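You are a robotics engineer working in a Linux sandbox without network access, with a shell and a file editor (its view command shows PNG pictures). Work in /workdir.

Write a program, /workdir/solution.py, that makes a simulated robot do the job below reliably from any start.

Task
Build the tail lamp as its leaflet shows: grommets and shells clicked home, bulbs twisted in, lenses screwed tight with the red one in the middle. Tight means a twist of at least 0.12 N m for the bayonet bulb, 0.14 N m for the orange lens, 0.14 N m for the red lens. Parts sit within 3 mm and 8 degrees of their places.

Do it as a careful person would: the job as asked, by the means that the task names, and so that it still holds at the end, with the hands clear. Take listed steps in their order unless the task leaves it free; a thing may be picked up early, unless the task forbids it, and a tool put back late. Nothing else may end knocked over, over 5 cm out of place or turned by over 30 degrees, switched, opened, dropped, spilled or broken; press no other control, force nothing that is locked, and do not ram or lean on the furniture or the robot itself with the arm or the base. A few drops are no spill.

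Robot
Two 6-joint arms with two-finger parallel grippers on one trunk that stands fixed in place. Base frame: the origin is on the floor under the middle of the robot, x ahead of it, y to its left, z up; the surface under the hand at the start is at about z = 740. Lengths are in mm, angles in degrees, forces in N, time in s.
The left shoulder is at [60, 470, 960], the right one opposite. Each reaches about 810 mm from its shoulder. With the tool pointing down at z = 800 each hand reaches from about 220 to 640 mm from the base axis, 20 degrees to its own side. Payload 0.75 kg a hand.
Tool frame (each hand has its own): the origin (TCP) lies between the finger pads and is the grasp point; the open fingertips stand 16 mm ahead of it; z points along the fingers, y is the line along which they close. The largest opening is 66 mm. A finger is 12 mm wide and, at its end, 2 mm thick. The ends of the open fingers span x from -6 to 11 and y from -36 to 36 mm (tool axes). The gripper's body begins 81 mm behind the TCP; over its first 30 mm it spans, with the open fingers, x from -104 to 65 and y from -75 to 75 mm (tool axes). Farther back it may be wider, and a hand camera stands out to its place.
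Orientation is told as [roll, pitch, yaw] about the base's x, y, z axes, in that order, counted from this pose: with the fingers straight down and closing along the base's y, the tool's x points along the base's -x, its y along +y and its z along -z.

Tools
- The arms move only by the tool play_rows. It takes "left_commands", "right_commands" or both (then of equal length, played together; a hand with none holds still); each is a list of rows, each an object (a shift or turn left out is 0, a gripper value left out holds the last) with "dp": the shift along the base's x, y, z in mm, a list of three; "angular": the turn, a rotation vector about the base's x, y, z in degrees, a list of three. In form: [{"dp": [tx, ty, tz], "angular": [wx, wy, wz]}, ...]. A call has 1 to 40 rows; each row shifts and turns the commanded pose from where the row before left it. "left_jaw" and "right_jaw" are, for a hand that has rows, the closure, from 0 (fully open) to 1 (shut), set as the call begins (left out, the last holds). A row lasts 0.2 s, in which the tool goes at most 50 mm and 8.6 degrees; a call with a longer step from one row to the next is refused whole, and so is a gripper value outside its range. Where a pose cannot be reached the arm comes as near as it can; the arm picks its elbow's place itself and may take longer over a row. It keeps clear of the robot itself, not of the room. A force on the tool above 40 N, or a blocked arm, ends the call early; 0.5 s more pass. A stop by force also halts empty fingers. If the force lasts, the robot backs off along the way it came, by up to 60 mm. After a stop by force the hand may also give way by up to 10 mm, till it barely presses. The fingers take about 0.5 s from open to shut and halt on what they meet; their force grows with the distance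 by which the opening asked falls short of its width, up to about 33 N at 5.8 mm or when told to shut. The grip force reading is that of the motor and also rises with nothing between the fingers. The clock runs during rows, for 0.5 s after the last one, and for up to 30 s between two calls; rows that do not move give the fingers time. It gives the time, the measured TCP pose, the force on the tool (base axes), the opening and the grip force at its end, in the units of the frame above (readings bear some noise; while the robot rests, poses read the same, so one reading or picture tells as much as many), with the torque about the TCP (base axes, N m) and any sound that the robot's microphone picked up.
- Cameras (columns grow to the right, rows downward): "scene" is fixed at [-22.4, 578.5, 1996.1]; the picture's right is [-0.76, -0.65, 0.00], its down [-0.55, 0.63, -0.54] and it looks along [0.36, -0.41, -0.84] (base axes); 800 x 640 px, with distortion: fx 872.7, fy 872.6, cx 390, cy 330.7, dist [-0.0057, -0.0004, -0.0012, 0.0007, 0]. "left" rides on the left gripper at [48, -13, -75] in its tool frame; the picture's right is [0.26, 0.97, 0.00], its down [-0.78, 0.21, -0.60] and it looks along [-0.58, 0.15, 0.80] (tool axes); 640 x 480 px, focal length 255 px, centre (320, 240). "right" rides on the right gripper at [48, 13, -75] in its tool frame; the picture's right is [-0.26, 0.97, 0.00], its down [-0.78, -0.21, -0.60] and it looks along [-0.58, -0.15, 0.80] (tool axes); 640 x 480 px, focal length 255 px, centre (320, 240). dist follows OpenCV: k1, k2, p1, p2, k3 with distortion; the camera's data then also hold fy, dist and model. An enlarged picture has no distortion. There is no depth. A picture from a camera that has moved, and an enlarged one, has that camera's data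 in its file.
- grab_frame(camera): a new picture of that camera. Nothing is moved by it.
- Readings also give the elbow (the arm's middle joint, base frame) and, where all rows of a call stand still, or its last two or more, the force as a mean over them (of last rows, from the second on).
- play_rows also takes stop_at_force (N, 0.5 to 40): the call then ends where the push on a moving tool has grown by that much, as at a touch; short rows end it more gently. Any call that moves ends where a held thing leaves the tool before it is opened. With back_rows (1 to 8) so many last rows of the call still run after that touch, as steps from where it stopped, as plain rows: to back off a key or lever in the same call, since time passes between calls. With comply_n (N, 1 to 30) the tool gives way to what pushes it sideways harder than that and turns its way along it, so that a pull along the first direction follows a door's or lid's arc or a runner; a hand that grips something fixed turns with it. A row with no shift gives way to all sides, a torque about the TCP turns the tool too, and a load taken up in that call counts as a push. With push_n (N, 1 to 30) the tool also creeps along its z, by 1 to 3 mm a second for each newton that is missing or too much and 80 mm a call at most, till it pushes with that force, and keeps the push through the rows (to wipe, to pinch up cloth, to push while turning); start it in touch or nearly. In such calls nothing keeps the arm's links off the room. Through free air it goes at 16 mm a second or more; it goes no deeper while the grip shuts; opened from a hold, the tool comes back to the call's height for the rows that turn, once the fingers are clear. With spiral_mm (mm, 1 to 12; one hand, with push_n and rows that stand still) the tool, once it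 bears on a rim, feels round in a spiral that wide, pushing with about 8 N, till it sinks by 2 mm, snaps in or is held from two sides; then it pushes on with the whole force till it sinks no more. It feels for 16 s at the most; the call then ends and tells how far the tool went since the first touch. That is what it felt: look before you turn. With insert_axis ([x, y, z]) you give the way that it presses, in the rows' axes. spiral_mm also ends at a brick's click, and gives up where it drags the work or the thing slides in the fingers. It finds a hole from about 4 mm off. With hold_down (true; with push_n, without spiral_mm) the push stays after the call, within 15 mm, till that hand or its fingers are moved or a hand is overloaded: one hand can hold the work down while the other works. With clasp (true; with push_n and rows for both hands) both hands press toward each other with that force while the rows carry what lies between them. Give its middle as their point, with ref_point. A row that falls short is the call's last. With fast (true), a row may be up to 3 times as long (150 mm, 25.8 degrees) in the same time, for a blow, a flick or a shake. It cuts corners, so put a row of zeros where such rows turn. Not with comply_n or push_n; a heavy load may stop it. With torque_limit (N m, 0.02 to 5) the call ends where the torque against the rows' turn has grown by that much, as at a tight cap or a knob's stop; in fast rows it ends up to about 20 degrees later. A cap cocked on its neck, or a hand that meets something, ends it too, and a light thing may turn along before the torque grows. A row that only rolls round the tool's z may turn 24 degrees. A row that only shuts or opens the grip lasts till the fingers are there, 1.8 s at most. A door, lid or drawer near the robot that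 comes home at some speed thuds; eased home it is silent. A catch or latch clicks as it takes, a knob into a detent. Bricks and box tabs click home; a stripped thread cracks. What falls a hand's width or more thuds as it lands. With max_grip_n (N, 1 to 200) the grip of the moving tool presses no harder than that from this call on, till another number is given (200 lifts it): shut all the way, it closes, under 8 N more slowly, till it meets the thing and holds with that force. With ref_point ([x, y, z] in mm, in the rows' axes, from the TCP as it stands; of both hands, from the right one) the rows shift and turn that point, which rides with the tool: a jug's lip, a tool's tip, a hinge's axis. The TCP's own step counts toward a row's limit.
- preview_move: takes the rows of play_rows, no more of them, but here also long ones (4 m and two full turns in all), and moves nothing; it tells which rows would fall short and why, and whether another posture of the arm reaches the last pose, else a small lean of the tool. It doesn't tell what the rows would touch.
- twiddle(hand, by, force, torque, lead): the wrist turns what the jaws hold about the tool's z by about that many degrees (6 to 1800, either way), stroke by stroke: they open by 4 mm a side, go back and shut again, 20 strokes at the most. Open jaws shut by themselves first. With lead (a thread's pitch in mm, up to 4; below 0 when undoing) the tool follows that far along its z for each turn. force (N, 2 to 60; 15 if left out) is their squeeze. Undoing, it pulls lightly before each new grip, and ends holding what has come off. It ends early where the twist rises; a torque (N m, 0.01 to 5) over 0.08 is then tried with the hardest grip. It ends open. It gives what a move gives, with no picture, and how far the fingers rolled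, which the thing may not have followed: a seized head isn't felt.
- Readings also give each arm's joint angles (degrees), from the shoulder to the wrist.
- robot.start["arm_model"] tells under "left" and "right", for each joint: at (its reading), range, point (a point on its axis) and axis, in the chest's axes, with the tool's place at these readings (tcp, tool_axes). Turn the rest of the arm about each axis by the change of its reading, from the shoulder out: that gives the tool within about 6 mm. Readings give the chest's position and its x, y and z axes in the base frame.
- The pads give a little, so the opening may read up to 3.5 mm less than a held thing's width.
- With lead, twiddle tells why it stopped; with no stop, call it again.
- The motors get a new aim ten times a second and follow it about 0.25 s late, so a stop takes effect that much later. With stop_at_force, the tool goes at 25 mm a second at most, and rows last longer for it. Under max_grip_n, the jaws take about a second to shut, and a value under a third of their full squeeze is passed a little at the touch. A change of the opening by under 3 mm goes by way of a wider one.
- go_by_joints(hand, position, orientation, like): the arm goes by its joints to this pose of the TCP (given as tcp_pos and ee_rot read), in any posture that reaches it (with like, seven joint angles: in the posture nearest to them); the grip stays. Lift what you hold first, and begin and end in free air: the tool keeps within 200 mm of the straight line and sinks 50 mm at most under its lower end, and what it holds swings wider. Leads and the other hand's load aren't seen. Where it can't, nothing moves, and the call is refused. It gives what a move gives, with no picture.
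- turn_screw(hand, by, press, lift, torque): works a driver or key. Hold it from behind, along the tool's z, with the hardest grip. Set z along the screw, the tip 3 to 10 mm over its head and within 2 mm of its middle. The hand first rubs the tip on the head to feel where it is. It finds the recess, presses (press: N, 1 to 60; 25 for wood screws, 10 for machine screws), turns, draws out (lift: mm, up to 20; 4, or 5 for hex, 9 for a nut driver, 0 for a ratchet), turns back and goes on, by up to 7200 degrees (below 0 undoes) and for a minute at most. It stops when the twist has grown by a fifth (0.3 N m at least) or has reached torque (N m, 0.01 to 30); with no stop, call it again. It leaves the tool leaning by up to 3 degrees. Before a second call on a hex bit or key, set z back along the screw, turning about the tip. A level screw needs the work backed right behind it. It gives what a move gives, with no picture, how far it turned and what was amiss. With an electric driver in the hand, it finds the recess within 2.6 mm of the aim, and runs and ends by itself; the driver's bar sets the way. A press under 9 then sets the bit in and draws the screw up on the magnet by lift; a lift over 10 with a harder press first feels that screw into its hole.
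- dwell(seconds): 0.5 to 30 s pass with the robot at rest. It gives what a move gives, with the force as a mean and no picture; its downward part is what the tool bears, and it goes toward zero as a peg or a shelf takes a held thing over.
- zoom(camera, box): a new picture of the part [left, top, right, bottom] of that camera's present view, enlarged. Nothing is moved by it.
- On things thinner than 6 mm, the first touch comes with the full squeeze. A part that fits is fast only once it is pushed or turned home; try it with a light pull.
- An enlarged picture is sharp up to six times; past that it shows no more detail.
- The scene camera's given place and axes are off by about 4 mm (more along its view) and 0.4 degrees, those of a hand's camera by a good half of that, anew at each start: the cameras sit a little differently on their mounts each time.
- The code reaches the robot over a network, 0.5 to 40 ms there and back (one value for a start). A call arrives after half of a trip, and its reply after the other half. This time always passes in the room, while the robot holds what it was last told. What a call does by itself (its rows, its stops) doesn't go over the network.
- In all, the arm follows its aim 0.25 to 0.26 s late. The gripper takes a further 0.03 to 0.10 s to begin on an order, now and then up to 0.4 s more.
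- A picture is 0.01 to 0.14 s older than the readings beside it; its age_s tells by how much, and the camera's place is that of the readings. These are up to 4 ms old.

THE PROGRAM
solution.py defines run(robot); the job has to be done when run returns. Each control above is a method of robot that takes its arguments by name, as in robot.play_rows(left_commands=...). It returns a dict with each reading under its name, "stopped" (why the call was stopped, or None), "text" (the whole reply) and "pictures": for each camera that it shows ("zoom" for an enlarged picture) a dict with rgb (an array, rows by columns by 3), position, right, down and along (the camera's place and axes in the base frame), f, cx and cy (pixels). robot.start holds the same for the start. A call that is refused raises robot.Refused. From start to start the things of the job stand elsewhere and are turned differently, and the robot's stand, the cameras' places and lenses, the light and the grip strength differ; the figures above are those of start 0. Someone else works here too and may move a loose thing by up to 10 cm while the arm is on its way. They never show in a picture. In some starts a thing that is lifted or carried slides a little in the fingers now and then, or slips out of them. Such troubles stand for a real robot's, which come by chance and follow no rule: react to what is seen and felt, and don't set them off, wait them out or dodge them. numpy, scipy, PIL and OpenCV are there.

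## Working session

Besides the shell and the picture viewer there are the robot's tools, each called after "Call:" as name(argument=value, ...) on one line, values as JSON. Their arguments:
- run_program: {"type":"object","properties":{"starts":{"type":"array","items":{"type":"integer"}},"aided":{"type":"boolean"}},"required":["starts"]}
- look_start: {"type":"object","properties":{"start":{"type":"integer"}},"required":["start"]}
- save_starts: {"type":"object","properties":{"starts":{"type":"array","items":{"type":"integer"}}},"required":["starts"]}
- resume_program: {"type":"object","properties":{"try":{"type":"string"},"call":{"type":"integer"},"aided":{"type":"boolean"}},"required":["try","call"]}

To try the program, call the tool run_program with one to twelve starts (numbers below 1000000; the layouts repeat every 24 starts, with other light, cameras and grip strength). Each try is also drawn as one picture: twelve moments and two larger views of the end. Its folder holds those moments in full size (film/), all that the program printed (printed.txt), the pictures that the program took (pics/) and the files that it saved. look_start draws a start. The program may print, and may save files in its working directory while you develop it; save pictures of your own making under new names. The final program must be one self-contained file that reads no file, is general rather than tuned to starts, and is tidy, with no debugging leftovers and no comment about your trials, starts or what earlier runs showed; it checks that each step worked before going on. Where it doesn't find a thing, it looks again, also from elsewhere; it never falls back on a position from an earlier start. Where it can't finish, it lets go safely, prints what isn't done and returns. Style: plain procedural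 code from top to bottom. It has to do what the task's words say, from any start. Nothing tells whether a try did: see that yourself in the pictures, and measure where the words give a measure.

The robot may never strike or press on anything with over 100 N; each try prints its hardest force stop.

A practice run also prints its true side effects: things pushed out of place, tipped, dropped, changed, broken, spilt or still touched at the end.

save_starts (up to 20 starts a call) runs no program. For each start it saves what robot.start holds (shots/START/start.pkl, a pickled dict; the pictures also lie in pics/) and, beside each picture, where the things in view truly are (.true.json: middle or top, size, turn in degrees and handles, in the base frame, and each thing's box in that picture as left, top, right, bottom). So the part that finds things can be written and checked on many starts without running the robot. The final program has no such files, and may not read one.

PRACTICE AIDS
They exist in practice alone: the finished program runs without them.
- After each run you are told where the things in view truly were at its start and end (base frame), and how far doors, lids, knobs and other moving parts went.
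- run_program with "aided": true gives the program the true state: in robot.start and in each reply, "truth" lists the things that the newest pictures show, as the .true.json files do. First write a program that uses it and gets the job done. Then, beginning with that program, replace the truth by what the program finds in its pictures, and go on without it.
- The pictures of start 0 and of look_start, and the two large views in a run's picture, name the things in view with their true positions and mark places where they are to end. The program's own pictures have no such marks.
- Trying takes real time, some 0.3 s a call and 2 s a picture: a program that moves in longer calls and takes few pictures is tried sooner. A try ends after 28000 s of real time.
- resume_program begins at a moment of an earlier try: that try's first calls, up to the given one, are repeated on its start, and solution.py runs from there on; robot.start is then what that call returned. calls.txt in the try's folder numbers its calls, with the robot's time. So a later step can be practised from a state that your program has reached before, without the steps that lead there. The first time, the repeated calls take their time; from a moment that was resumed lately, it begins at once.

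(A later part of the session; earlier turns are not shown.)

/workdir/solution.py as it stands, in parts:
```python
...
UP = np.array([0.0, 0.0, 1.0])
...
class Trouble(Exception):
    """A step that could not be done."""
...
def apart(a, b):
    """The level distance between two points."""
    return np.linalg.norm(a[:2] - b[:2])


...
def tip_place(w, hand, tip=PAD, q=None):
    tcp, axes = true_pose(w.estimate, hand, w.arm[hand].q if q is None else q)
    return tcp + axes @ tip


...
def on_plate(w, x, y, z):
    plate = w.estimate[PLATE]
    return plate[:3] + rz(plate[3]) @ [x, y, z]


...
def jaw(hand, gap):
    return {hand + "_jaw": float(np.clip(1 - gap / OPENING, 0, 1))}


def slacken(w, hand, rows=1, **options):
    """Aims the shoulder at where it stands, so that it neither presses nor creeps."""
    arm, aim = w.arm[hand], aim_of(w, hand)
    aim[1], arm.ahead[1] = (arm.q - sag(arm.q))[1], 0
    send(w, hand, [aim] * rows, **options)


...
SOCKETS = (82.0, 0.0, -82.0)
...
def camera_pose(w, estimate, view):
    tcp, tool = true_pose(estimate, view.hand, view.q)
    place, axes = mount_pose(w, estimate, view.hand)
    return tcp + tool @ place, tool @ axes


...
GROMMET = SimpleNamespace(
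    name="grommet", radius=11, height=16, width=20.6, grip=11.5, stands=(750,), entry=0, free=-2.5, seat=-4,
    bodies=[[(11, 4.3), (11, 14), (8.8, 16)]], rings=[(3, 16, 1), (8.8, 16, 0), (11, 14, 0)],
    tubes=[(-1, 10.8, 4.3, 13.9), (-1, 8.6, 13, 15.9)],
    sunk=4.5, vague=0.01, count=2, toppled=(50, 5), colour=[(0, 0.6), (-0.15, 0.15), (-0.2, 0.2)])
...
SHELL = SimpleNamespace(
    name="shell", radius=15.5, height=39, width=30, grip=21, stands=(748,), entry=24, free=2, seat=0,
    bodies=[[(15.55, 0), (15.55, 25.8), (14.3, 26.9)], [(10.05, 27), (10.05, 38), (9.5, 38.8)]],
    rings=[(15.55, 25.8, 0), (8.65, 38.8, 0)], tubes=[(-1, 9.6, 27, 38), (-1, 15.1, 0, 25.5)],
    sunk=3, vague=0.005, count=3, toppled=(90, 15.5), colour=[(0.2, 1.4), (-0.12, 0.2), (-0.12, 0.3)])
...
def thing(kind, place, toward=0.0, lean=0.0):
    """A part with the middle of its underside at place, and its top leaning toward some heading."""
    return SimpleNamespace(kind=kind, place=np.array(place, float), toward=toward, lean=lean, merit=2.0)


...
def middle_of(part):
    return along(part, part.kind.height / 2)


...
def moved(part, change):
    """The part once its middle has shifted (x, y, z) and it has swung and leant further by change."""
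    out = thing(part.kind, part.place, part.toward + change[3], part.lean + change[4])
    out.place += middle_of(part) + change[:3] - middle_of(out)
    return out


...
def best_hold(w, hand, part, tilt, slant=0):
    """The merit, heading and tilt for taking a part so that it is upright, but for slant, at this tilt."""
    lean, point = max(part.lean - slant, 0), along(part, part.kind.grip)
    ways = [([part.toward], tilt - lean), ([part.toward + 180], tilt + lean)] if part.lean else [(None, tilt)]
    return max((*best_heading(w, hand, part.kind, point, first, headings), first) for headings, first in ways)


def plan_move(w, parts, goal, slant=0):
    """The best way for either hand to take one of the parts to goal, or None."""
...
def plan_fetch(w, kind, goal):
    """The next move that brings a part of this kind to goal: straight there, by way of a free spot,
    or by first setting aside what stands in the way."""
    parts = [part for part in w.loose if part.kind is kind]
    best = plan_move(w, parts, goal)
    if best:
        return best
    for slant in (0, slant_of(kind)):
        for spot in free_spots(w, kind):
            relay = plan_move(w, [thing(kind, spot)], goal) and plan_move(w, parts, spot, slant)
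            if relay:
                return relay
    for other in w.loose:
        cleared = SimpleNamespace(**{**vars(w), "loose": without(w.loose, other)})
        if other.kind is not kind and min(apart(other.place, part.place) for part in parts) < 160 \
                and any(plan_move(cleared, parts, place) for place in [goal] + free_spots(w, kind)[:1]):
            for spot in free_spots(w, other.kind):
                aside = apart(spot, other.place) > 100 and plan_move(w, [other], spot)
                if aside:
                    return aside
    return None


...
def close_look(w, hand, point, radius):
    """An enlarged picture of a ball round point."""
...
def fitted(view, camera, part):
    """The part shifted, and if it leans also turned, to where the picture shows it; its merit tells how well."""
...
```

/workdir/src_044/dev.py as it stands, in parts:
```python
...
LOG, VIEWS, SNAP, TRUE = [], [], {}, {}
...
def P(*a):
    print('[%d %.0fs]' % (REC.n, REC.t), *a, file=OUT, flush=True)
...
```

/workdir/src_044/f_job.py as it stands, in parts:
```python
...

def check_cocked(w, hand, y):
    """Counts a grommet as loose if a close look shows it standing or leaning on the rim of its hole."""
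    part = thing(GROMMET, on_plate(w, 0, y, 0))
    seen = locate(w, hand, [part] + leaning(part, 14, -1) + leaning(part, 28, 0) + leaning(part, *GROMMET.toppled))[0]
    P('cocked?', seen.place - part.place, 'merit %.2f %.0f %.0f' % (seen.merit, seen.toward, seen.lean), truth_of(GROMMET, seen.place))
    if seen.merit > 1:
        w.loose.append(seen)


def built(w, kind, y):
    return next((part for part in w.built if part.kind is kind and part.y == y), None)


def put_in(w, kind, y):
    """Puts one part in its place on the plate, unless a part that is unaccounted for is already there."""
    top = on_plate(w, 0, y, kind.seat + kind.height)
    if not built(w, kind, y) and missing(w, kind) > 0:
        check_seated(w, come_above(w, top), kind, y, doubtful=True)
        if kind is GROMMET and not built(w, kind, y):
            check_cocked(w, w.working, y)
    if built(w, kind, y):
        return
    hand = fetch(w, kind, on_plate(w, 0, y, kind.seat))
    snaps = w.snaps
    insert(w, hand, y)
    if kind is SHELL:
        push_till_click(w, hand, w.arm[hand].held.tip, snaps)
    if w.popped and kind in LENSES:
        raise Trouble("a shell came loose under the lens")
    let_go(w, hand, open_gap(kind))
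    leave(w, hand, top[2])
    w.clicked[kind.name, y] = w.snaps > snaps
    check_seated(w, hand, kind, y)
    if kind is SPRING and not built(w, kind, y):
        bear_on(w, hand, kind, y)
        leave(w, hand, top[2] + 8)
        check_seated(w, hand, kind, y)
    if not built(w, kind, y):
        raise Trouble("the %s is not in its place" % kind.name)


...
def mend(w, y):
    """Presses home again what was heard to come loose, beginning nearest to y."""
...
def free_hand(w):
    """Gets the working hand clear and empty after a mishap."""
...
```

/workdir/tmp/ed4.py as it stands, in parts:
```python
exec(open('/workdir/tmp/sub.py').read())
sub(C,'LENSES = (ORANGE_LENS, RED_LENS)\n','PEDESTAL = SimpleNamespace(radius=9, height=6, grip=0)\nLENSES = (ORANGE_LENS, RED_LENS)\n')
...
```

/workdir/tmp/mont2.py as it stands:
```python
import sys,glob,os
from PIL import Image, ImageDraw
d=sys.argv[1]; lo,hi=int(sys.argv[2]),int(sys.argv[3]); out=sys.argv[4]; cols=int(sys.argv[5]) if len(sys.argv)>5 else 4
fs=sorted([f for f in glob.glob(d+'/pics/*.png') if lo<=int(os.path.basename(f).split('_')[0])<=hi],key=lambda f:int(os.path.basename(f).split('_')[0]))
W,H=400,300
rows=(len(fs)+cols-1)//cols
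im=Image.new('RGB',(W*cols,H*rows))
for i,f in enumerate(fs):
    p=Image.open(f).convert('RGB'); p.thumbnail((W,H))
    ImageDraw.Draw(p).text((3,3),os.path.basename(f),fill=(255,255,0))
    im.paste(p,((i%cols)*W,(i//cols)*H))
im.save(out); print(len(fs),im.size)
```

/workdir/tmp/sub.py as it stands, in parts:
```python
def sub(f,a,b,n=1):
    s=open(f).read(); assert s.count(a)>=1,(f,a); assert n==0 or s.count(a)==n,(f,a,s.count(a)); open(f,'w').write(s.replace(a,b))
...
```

View /workdir/tmp/m82a.png

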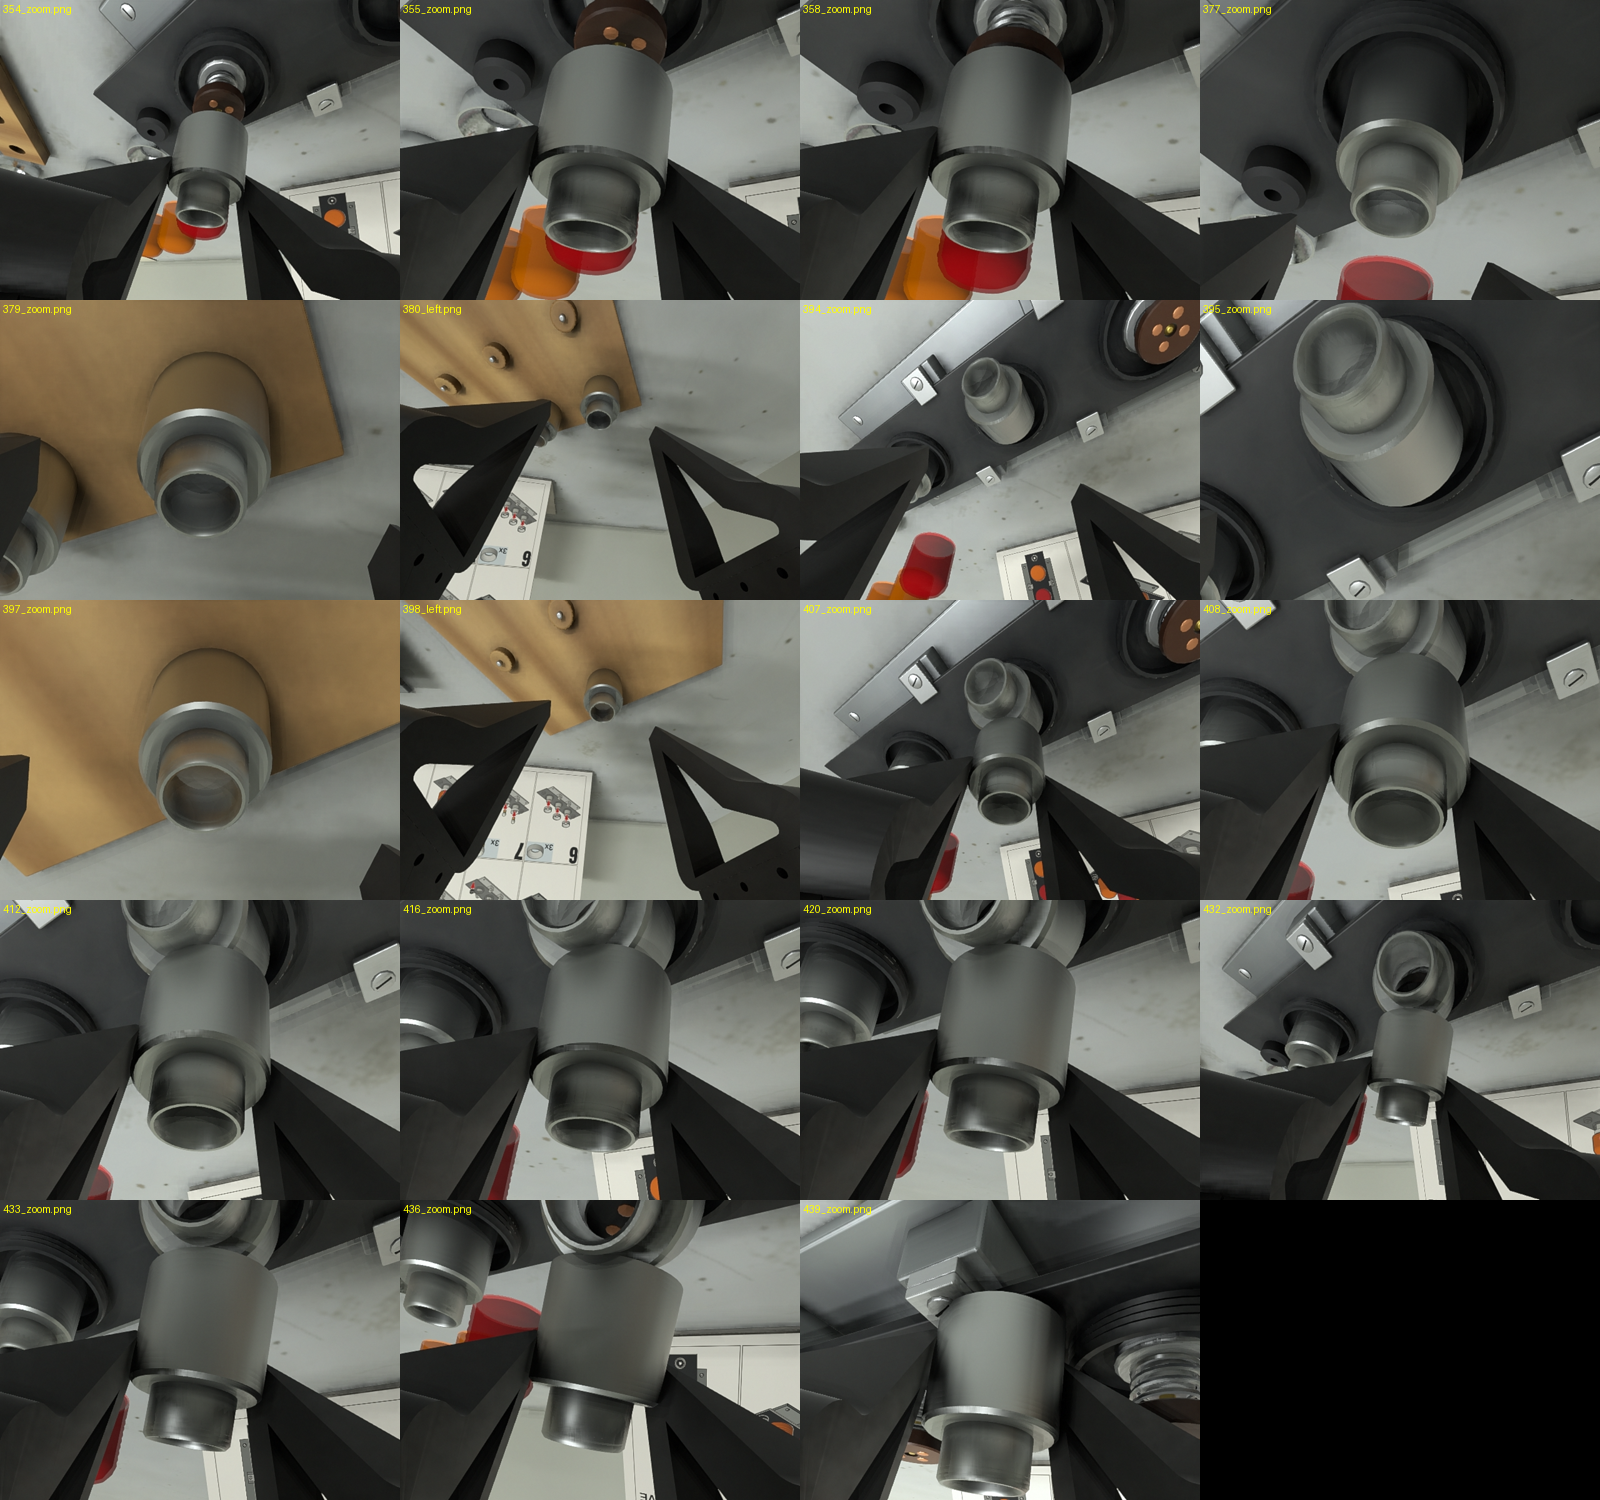

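```bash
cd /workdir && sed -n 660,712p runs/045_start89/calls.txt | awk '{printf "%s:%s:%s ", $1,$2,$4}'; echo; ls runs/045_start89/pics | grep png | awk -F_ '$1>=700 && $1<=790' | tr '\n' ' '; echo; sed -n 690,790p runs/045_start90/calls.txt | awk '{printf "%s:%s:%s ", $1,$2,$4}'; echo; ls runs/045_start90/pics | grep png | awk -F_ '$1>=730 && $1<=860' | tr '\n' ' '; echo; cat build.sh; ls src; cat src/dev.py | head -120
```

```text
660:847.8:zoom 661:847.9:zoom 662:849.2:play_rows 663:849.9:play_rows 664:850.6:play_rows 665:852.7:play_rows 666:853.4:play_rows 667:854.2:play_rows 668:854.9:play_rows 669:855.6:play_rows 670:856.3:play_rows 671:857.0:play_rows 672:857.8:play_rows 673:858.5:play_rows 674:859.2:play_rows 675:859.2:zoom 676:860.4:play_rows 677:861.3:play_rows 678:862.2:play_rows 679:863.4:play_rows 680:865.7:play_rows 681:865.7:zoom 682:869.5:play_rows 683:869.6:zoom 684:869.6:grab_frame 685:872.9:play_rows 686:874.0:play_rows 687:875.1:play_rows 688:875.8:play_rows 689:877.4:play_rows 690:879.5:play_rows 691:883.5:play_rows 692:884.2:go_by_joints 693:886.1:play_rows 694:886.1:zoom 695:886.1:zoom 696:887.2:play_rows 697:888.4:play_rows 698:889.2:play_rows 699:891.3:play_rows 700:892.2:play_rows 701:892.9:play_rows 702:893.7:play_rows 703:894.4:play_rows 704:895.1:play_rows 705:895.8:play_rows 706:895.8:zoom 707:896.9:play_rows 708:897.6:play_rows 709:898.7:play_rows 710:901.0:play_rows 711:901.1:zoom 712:905.6:play_rows 
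704_zoom.png 705_right.png 713_zoom.png 714_zoom.png 728_zoom.png 734_zoom.png 737_zoom.png 738_right.png 748_zoom.png 749_zoom.png 760_zoom.png 765_zoom.png 767_zoom.png 768_right.png 778_zoom.png 779_zoom.png 785_zoom.png 
690:897.1:play_rows 691:897.1:zoom 692:901.4:play_rows 693:901.4:zoom 694:901.5:grab_frame 695:904.7:play_rows 696:905.6:play_rows 697:906.6:play_rows 698:907.5:play_rows 699:908.2:play_rows 700:909.0:play_rows 701:910.5:play_rows 702:912.6:play_rows 703:917.0:play_rows 704:917.0:zoom 705:917.1:zoom 706:918.4:play_rows 707:919.3:play_rows 708:921.5:play_rows 709:922.4:play_rows 710:923.3:play_rows 711:924.2:play_rows 712:925.0:play_rows 713:925.0:zoom 714:926.1:play_rows 715:927.0:play_rows 716:927.8:play_rows 717:929.1:play_rows 718:931.4:play_rows 719:931.4:zoom 720:944.2:play_rows 721:945.7:play_rows 722:946.5:go_by_joints 723:948.9:play_rows 724:949.0:zoom 725:949.0:zoom 726:951.0:play_rows 727:951.0:zoom 728:958.5:play_rows 729:958.5:zoom 730:967.1:play_rows 731:967.2:zoom 732:975.6:play_rows 733:975.7:zoom 734:984.7:play_rows 735:984.7:zoom 736:989.6:play_rows 737:989.6:zoom 738:989.7:grab_frame 739:992.9:play_rows 740:993.8:play_rows 741:994.7:play_rows 742:995.6:play_rows 743:996.6:play_rows 744:998.1:play_rows 745:1000.2:play_rows 746:1005.8:play_rows 747:1005.8:zoom 748:1005.9:zoom 749:1007.3:play_rows 750:1008.2:play_rows 751:1010.5:play_rows 752:1011.4:play_rows 753:1012.1:play_rows 754:1012.9:play_rows 755:1013.6:play_rows 756:1014.4:play_rows 757:1015.2:play_rows 758:1015.9:play_rows 759:1015.9:zoom 760:1017.0:play_rows 761:1017.9:play_rows 762:1018.6:play_rows 763:1019.4:play_rows 764:1020.1:play_rows 765:1023.6:play_rows 766:1024.4:go_by_joints 767:1032.1:play_rows 768:1032.1:zoom 769:1034.2:play_rows 770:1035.1:play_rows 771:1035.8:play_rows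 772:1036.6:play_rows 773:1037.3:play_rows 774:1038.2:play_rows 775:1039.0:play_rows 776:1039.7:play_rows 777:1040.4:play_rows 778:1041.2:play_rows 779:1041.9:play_rows 780:1042.7:play_rows 781:1043.4:play_rows 782:1044.6:play_rows 783:1046.9:play_rows 784:1052.5:play_rows 785:1052.6:zoom 786:1054.7:play_rows 787:1055.7:play_rows 788:1056.6:play_rows 789:1057.3:play_rows 790:1058.0:play_rows 
733_zoom.png 743_zoom.png 745_zoom.png 746_right.png 756_zoom.png 757_zoom.png 765_zoom.png 771_zoom.png 777_zoom.png 778_zoom.png 780_zoom.png 782_zoom.png 784_zoom.png 786_zoom.png 788_zoom.png 790_zoom.png 791_right.png 801_zoom.png 802_zoom.png 813_zoom.png 822_zoom.png 840_zoom.png 848_zoom.png 849_right.png 858_zoom.png 859_zoom.png 
#!/bin/bash
cd /workdir; cat src/a_base.py src/b_vision.py src/c_parts.py src/d_plan.py src/e_find.py "$@" > solution.py; python3 -c "import solution"
a_base.py
b_vision.py
c_parts.py
d_plan.py
dev.py
e_find.py
f_job.py
x1.py
x2.py
x3.py
x4.py
x5.py
x6.py
x7.py
x8.py
xd.py
xe.py
xl.py
xr.py
xu.py


# ---- development harness
import pickle, traceback, sys, time, os, copy
np.set_printoptions(precision=1, suppress=True, linewidth=200)
LOG, VIEWS, SNAP, TRUE = [], [], {}, {}
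RESUME = globals().get('RESUME')
class Rec:
    def __init__(s, robot): s._r = robot; s.start = s.last = robot.start; s.Refused = robot.Refused; s.n = 0; s.t = 0; s.truth = robot.start.get('truth', [])
    def __getattr__(s, name):
        def call(**kw):
            r = getattr(s._r, name)(**kw); s.n += 1; s.t = r.get('time', s.t); s.truth = r.get('truth', s.truth); s.last = r if 'left_grasp_force' in r else s.last
            LOG.append((s.n, name, {k: (len(v) if k.endswith('commands') else v) for k, v in kw.items()}, {k: v for k, v in r.items() if k not in ('pictures', 'text', 'truth')}))
            if r.get('stopped'): P('STOPPED', r['stopped'])
            if r.get('heard'): P('HEARD', r['heard'])
            return r
        return call
def P(*a):
    print('[%d %.0fs]' % (REC.n, REC.t), *a, file=OUT, flush=True)
def truth_of(kind, place):
    word = dict(grommet='mount', spring='coil', shell='holder', reflector='chrome', bulb='bayonet').get(kind.name, kind.name.replace('rivet disc', 'brown'))
    T = sorted([t for t in REC.truth if t['name'].startswith(word)], key=lambda t: apart(np.array(t['centre']), place))
    return 'TRUE %s tilt %s' % (T[0]['centre'], T[0]['tilt']) if T else ''
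def snapshot(w, step, kind, y):
    index = [(a, b.name, c) for a, b, c in leaflet()].index((step, kind.name, y))
    d = copy.copy(w); d.robot = None; SNAP[index] = (REC.n, pickle.dumps(d))
    P('==== STEP', index, step.__name__, kind.name, y)
def resumed(robot, w, to_do):
    if not RESUME: return w, to_do[:globals().get('LAST')]
    n, blob = pickle.load(open('/workdir/runs/%s/log.pkl' % RESUME[0], 'rb'))[2][RESUME[1]]
    w = pickle.loads(blob); w.robot = robot; robot.n = n; K = {k.name: k for k in ALL_KINDS}
    for p in w.loose + w.built: p.kind = K[p.kind.name]; p.toward = getattr(p, 'toward', 0.0); p.lean = getattr(p, 'lean', 0.0)
    w.holders = [thing(PEDESTAL, getattr(p, 'place', p)) for p in w.holders]
    w.shunned = getattr(w, 'shunned', [])
    if not hasattr(w, 'clicked'): w.clicked = {(p.kind.name, p.y): p.clicked for p in w.built}
    if 'patch' in globals(): patch(w)
    return w, to_do[RESUME[1]:globals().get('LAST')]
def study(w, kind):
    if missing(w, kind) > 0 and not holding(w, w.working):
        look(w, w.working)
        P('LOST', kind.name, tip_place(w, w.working), [(t['name'], t['centre'], t['tilt'], t['yaw']) for t in REC.truth if t['tilt'] > 3 or t['name'].split()[-1] == kind.name.split()[-1]])
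_look = look
def look(w, hand, box=None):
    v = _look(w, hand, box); held = w.arm[hand].held
    VIEWS.append(dict(n=REC.n, hand=hand, gap=v.gap, f=v.f, centre=v.centre, q=v.q, box=box, estimate=w.estimate.copy(), truth=REC.truth, tag=TRUE.get('tag'),
                      held=held and (held.kind.name, held.tip.copy(), held.tilt, held.roll), built=[(p.kind.name, p.place) for p in w.built], loose=[(p.kind.name, p.place) for p in w.loose],
                      png=cv2.imencode('.jpg', v.rgb, [1, 97, cv2.IMWRITE_JPEG_SAMPLING_FACTOR, cv2.IMWRITE_JPEG_SAMPLING_FACTOR_444])[1], mount=w.arm[hand].mount, caller=[f.name for f in traceback.extract_stack()[-5:-1]]))
    return v
_job = globals().get('job') or run
def run(robot):
    global OUT, REC
    OUT = open('notes.txt', 'w'); REC = Rec(robot)
    try:
        _job(REC)
    except Exception:
        traceback.print_exc(file=OUT); print(traceback.format_exc().splitlines()[-1])
    pickle.dump((LOG, VIEWS, SNAP), open('log.pkl', 'wb'))
if RESUME: new_world = lambda robot: None
```

```bash
cd /workdir && python3 tmp/mont2.py runs/045_start90 743 849 tmp/m90a.png 5; cat src/xd.py; echo ------; cat src/xr.py; echo -----; cat src/xe.py; echo ----; cat src/xl.py; echo; cat final.py
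```

```text
23 (2000, 1500)

_bring, DROPPED, RNG = bring_over, set(), None
DROP = ('spring', 'rivet disc', 'shell', 'reflector', 'bulb', 'orange lens')
def bring_over(w, hand, goal, rise, slant=8):
    global RNG
    arm = w.arm[hand]; held = arm.held
    RNG = RNG or np.random.default_rng(int(abs(w.robot.start['left_tcp_pos'][0]) * 10))
    if held.kind.name in DROP and held.kind.name not in DROPPED and sum(p.kind is held.kind for p in w.built) == held.kind.count - 1 and goal[2] > 750:
        DROPPED.add(held.kind.name)
        here = tip_place(w, hand, held.tip); f = RNG.uniform(0.1, 0.6)
        p = here * (1 - f) + goal * f; p[2] = level_over(w)
        carry(w, hand, *reaching(w, hand, p, arm.heading, arm.tilt, held.tip), held.tip, level=level_over(w))
        slacken(w, hand, 3, **jaw(hand, 66)); slacken(w, hand, 5, **jaw(hand, 0))
        raise Trouble('dropped on purpose at %s' % p)
    _bring(w, hand, goal, rise, slant)
def persist(w, step, kind, y):
    if (kind is BULB and step is tighten) or (kind in LENSES and step is tighten): return
    if step is click_home and not built(w, kind, y): return
    if kind in (REFLECTOR, BULB) and not built(w, SHELL, y): w.built.append(thing(kind, [0, 0, 0])); w.built[-1].y = 999; return
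    for attempt in range(3):
        try:
            if attempt:
                study(w, kind); free_hand(w); mend(w, y)
            step(w, kind, y)
            return mend(w, y)
        except Trouble as trouble:
            P('TROUBLE', trouble)
            if 'was found' in str(trouble) or 'reached' in str(trouble) or attempt == 2:
                P('GIVEN UP', kind.name); return free_hand(w)
------
RESUME=('030_start46',2); LAST=4
def patch(w):
    w.loose=[p for p in w.loose if p.kind is not GROMMET]; w.working='left'
    note(w,w.robot.start)
    for h in HANDS:
        a=w.arm[h]; axes=true_pose(w.estimate,h,a.q)[1]; a.heading=np.degrees(np.arctan2(-axes[0,1],axes[1,1])); a.tilt=np.degrees(np.arctan2(-axes[2,0],-axes[2,2]))
        take_aim(w,h)
-----

_bring, DROPPED, RNG = bring_over, set(), None
DROP = ('spring', 'rivet disc', 'shell'); LAST = 16
def bring_over(w, hand, goal, rise, slant=8):
    global RNG
    arm = w.arm[hand]; held = arm.held
    RNG = RNG or np.random.default_rng(int(abs(w.robot.start['left_tcp_pos'][0]) * 10))
    if held.kind.name in DROP and held.kind.name not in DROPPED and sum(p.kind is held.kind for p in w.built) == held.kind.count - 1 and goal[2] > 750:
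        DROPPED.add(held.kind.name)
        here = tip_place(w, hand, held.tip); f = RNG.uniform(3, 35) / apart(here, goal)
        p = here * (1 - f) + goal * f; p[2] = level_over(w)
        carry(w, hand, *reaching(w, hand, p, arm.heading, arm.tilt, held.tip), held.tip, level=level_over(w))
        slacken(w, hand, 3, **jaw(hand, 66)); slacken(w, hand, 5, **jaw(hand, 0))
        raise Trouble('dropped on purpose at %s' % p)
    _bring(w, hand, goal, rise, slant)
def persist(w, step, kind, y):
    if (kind is BULB and step is tighten) or (kind in LENSES and step is tighten): return
    if step is click_home and not built(w, kind, y): return
    if kind in (REFLECTOR, BULB) and not built(w, SHELL, y): w.built.append(thing(kind, [0, 0, 0])); w.built[-1].y = 999; return
    for attempt in range(3):
        try:
            if attempt:
                study(w, kind); free_hand(w); mend(w, y)
            step(w, kind, y)
            return mend(w, y)
        except Trouble as trouble:
            P('TROUBLE', trouble)
            if 'was found' in str(trouble) or 'reached' in str(trouble) or attempt == 2:
                P('GIVEN UP', kind.name); return free_hand(w)
----
LAST=7

import re
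s=''.join(open(f'/workdir/src/{f}.py').read() for f in ('a_base','b_vision','c_parts','d_plan','e_find','f_job'))
out=[]
for l in s.split('\n'):
    if re.match(r'\s*(P|study)\(',l) or l.endswith('# DEV'): continue
    if l.endswith('  # DEDENT'): l=l[4:-10]
    l=re.sub(r'^(\s*)found = (sight_plate\(w, (look|view, \(12))',r'\1\2',l)
    l=l.replace('except Trouble as trouble:','except Trouble:')
    out.append(l)
open('/workdir/solution.py','w').write('\n'.join(out))
```

View /workdir/tmp/m90a.png

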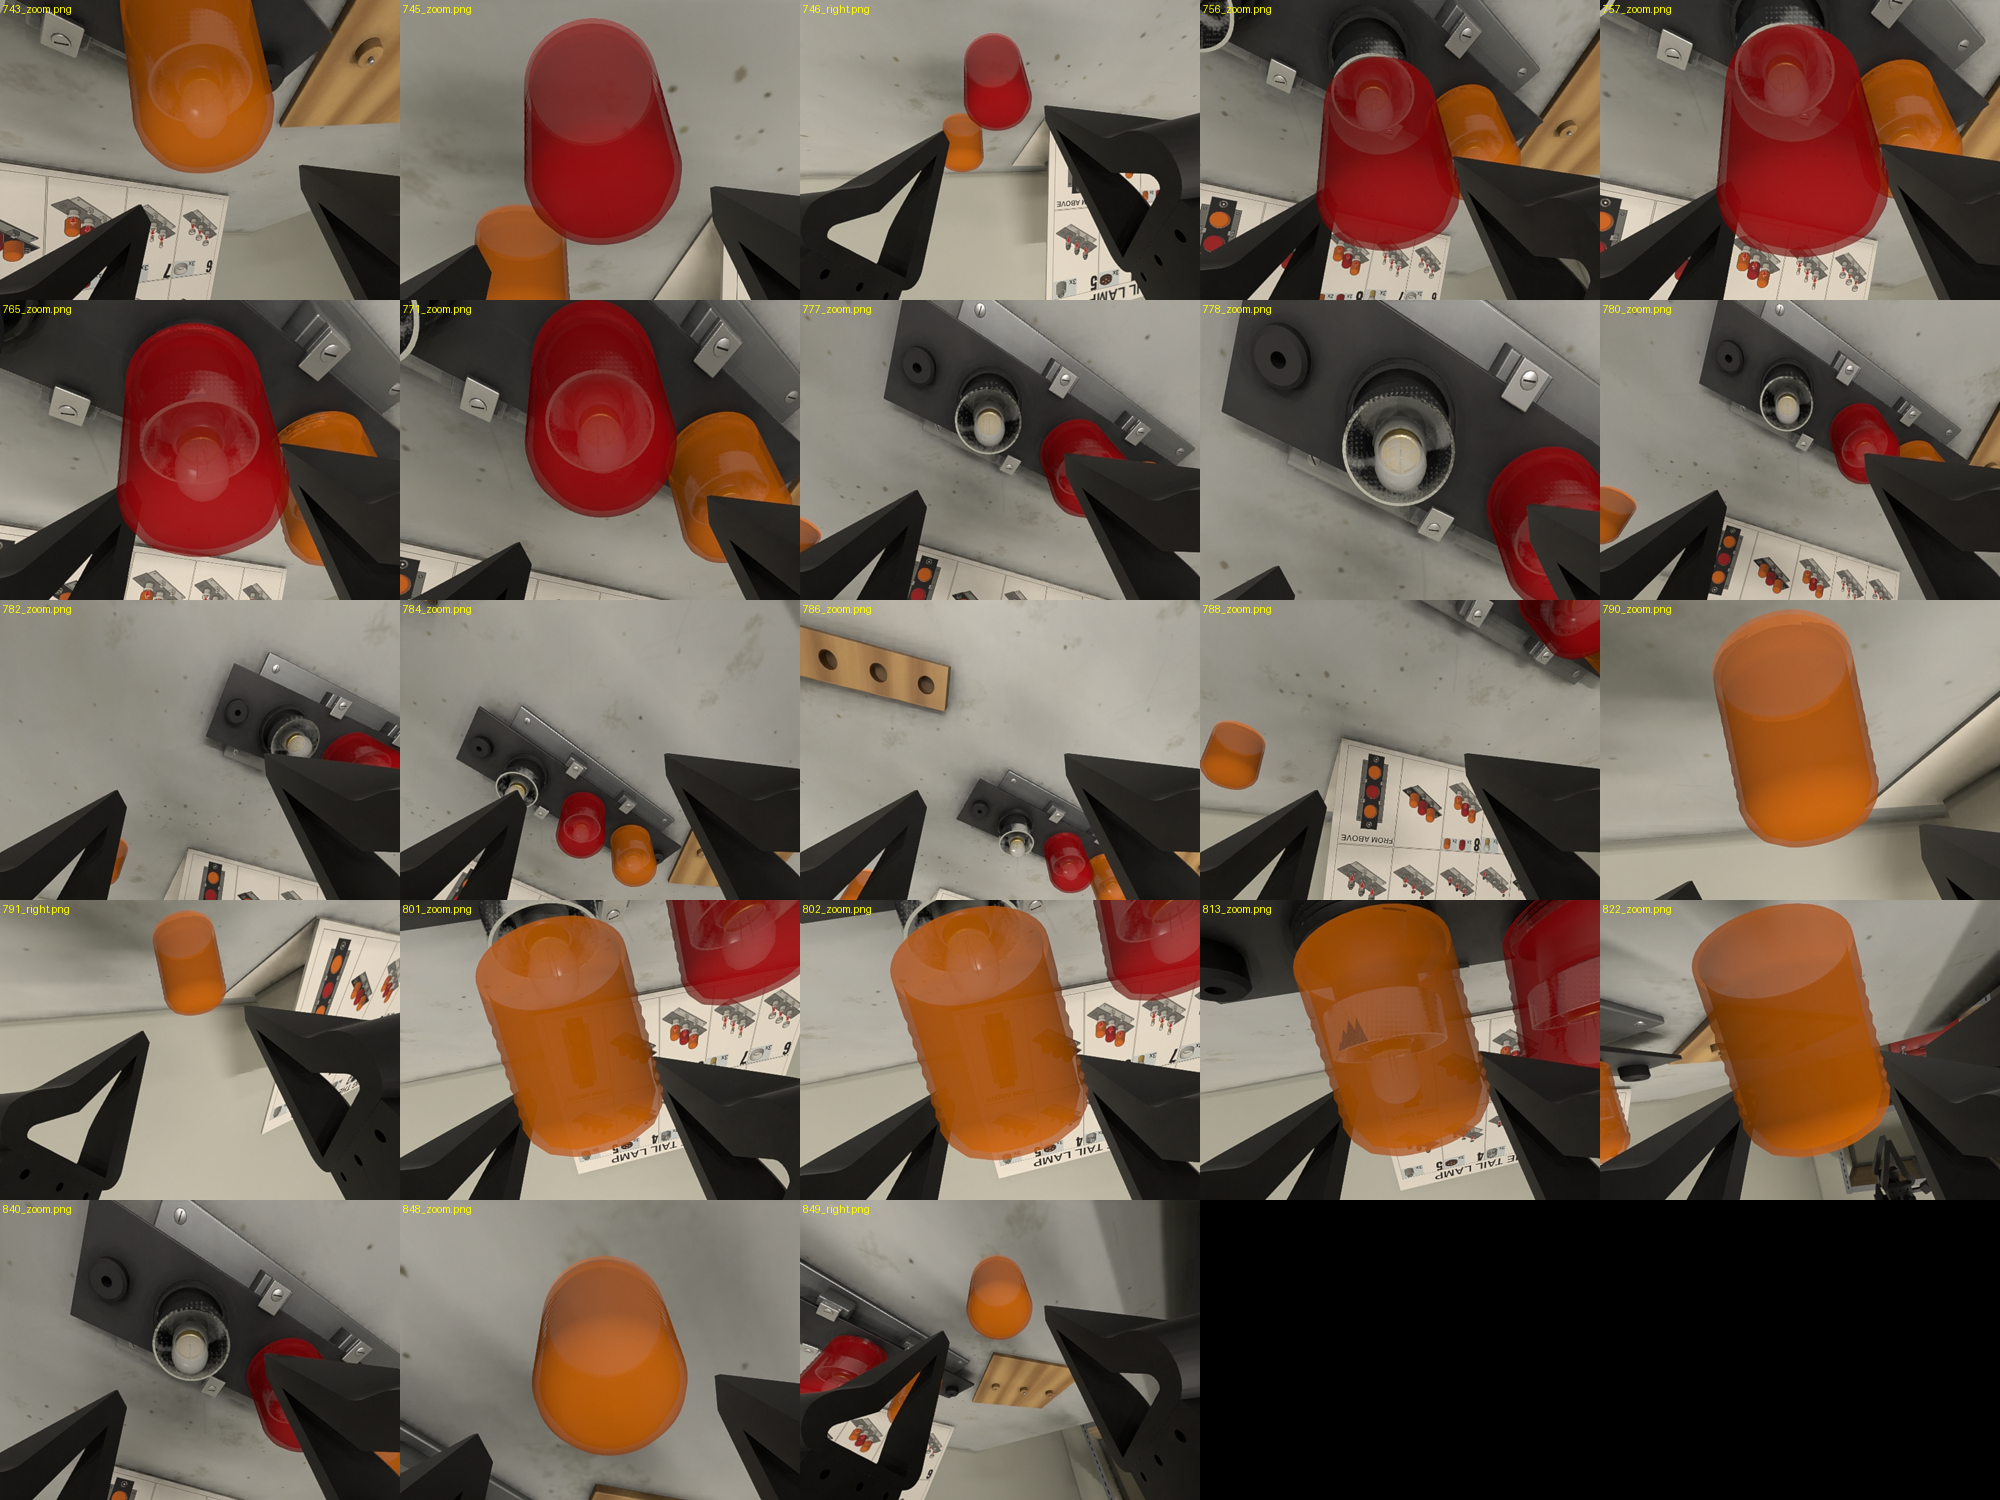

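```bash
cd /workdir && rm -rf src_045 && cp -r src src_045 && cat tmp/sub.py && grep -n "P(\|study(\|# DEV\|# DEDENT" src/f_job.py | head -60 && nproc
```

```text
def sub(f,a,b,n=1):
    s=open(f).read(); assert s.count(a)>=1,(f,a); assert n==0 or s.count(a)==n,(f,a,s.count(a)); open(f,'w').write(s.replace(a,b))
def between(f,a,b,new):
    s=open(f).read(); i=s.index(a); j=s.index(b,i); open(f,'w').write(s[:i]+new+s[j:])
A,B,C,D,E,F=[f'/workdir/src/{x}.py' for x in ('a_base','b_vision','c_parts','d_plan','e_find','f_job')]
61:    P('locate', kind.name, hand, 'tilt', plan.tilt, arm.tilt, part.place, part.place - plan.part.place, 'merit %.2f' % part.merit, '%.0f %.0f' % (part.toward, part.lean), truth_of(kind, part.place))
82:    P('at part', stand, tip_place(w, hand) - point, arm.load)
85:        P('shut', arm.gap, tip_place(w, hand) - point, arm.load)
140:        P('  sink', -error, w.arm[hand].load, w.arm[hand].gap)
199:        P('plate %.2f' % found, 'tilt', arm.tilt, 'q', arm.q)
208:                P('  feel', step)
226:        P('  push', tip_place(w, hand, tip) - on_plate(w, 0, 0, 0), w.arm[hand].load)
233:    P('seated?', kind.name, seen.place - part.place, 'merit %.2f' % seen.merit, looks_empty(w, view, part), truth_of(kind, seen.place))
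244:    P('cocked?', seen.place - part.place, 'merit %.2f %.0f %.0f' % (seen.merit, seen.toward, seen.lean), truth_of(GROMMET, seen.place))
298:    P('over', hand, tilt, 'plate %.2f' % found)
361:        P(' shut', tip_place(w, hand) - point, arm.gap, arm.load, REC.last[hand + '_grasp_force'])
373:            P('  turn', turn, tip_place(w, hand, tip) - axis, arm.load, REC.last[hand + '_grasp_force'], arm.twist)
401:                study(w, kind)
407:            P('TROUBLE', trouble)
419:    P(w.estimate)
423:    P([(t.kind.name, t.place[:2].round().tolist(), round(float(t.merit), 2)) for t in w.loose])
450:    w, to_do = resumed(robot, w, to_do)  # DEV
452:        if not RESUME:  # DEV
453:            prepare(w)  # DEDENT
455:            snapshot(w, *to_do[0])  # DEV
459:        P('ALL DONE')
2
```

```bash
cd /workdir && python3 - <<'EOF'
exec(open('/workdir/tmp/sub.py').read())
sub(D,'''    parts = [part for part in w.loose if part.kind is kind]
    best = plan_move(w, parts, goal)
''','''    parts = [part for part in w.loose if part.kind is kind]
    parts = [part for part in parts if apart(part.place, goal) < 25] or parts
    best = plan_move(w, parts, goal)
''')
sub(D,'''    ways = [([part.toward], tilt - lean), ([part.toward + 180], tilt + lean)] if part.lean else [(None, tilt)]
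''','''    ways = [([part.toward + off], tilt - lean * np.cos(np.radians(off))) for off in range(0, 360, 30)
            if abs(part.lean * np.sin(np.radians(off))) < 13] if part.lean else [(None, tilt)]
''')
sub(F,'''        if kind is GROMMET and not built(w, kind, y):
            check_cocked(w, w.working, y)
''','''        if not built(w, kind, y):
            check_cocked(w, w.working, kind, y)
''')
sub(F,'def check_cocked(w, hand, y):','def check_cocked(w, hand, kind, y):')
EOF
cat > src/xf.py <<'EOF'

_bring, DROPS, RNG, BLOCKED = bring_over, {}, None, set()
WHERE = {'shell': (-82,), 'reflector': (0, -82), 'bulb': (82, 0, -82), 'orange lens': (82, -82), 'red lens': (0,)}
def socket_of(w, goal):
    return min(SOCKETS, key=lambda y: apart(on_plate(w, 0, y, 0), goal))
def bring_over(w, hand, goal, rise, slant=8):
    global RNG
    arm = w.arm[hand]; held = arm.held; y = socket_of(w, goal); key = held.kind.name, y
    RNG = RNG or np.random.default_rng(int(abs(w.robot.start['left_tcp_pos'][0]) * 10))
    if goal[2] > 755 and y in WHERE.get(key[0], ()) and DROPS.get(key, 0) < (3 if held.kind is SHELL else 1):
        DROPS[key] = DROPS.get(key, 0) + 1
        off = np.r_[RNG.normal(0, 3, 2), 0]; more = RNG.uniform(0, 10)
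        _bring(w, hand, goal + off, rise + more)
        P('DROP', key, tip_place(w, hand, held.tip) - goal, 'tilt', arm.tilt, held.tilt)
        slacken(w, hand, 3, **jaw(hand, held.kind.width + 6)); slacken(w, hand, 5, **jaw(hand, 0))
        raise Trouble('dropped on purpose')
    _bring(w, hand, goal, rise, slant)
_cocked = check_cocked
def check_cocked(w, hand, kind, y):
    if kind is GROMMET: return _cocked(w, hand, kind, y)
    if (kind.name, y) not in DROPS: return
    TRUE['tag'] = ('cocked', kind.name, y)
    view = close_look(w, hand, on_plate(w, 0, y, kind.entry + kind.height / 2), np.hypot(kind.radius, kind.height / 2) + 22)
    TRUE['tag'] = None
    word = dict(shell='holder', reflector='chrome', bulb='bayonet').get(kind.name, kind.name)
    axis = on_plate(w, 0, y, 0)
    T = sorted([t for t in REC.truth if t['name'].startswith(word)], key=lambda t: apart(np.array(t['centre']), axis))
    T = [t for t in T if all(apart(np.array(t['centre']), p.place) > 8 for p in w.loose + w.built if p.kind is kind)]
    P('LANDED', kind.name, y, [(np.array(t['centre']) - axis, t['tilt']) for t in T])
    if T and apart(np.array(T[0]['centre']), axis) < 28:
        part = thing(kind, np.array(T[0]['centre']) - kind.height / 2 * UP)
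        camera = camera_pose(w, w.estimate, view)
        seen = max((fitted(view, camera, moved(part, [0, 0, 0, toward, max(T[0]['tilt'], 1)])) for toward in range(0, 360, 15)), key=lambda p: p.merit)
        P('COCKED', kind.name, 'under', seen.place - axis, 'middle', middle_of(seen) - axis, 'toward %.0f lean %.0f merit %.2f' % (seen.toward, seen.lean, seen.merit))
        w.loose.append(seen)
    else:
        raise Trouble('gone: it was found elsewhere')
def persist(w, step, kind, y):
    if step is tighten or y in BLOCKED: return
    for attempt in range(6):
        try:
            if attempt:
                free_hand(w); mend(w, y)
            step(w, kind, y)
            return mend(w, y)
        except Trouble as trouble:
            P('TROUBLE', trouble)
            if 'was found' in str(trouble) or 'reached' in str(trouble) or attempt == 5:
                P('GIVEN UP', kind.name); BLOCKED.add(y)
                w.built.append(thing(kind, on_plate(w, 0, y, kind.entry))); w.built[-1].y = 999
                return free_hand(w)
EOF
./build.sh src/f_job.py src/xf.py src/dev.py && grep -n "def best_hold" -A8 solution.py
```

```text
843:def best_hold(w, hand, part, tilt, slant=0):
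844-    """The merit, heading and tilt for taking a part so that it is upright, but for slant, at this tilt."""
845-    lean, point = max(part.lean - slant, 0), along(part, part.kind.grip)
846-    ways = [([part.toward + off], tilt - lean * np.cos(np.radians(off))) for off in range(0, 360, 30)
847-            if abs(part.lean * np.sin(np.radians(off))) < 13] if part.lean else [(None, tilt)]
848-    return max((*best_heading(w, hand, part.kind, point, first, headings), first) for headings, first in ways)
849-
850-
851-def plan_move(w, parts, goal, slant=0):
```

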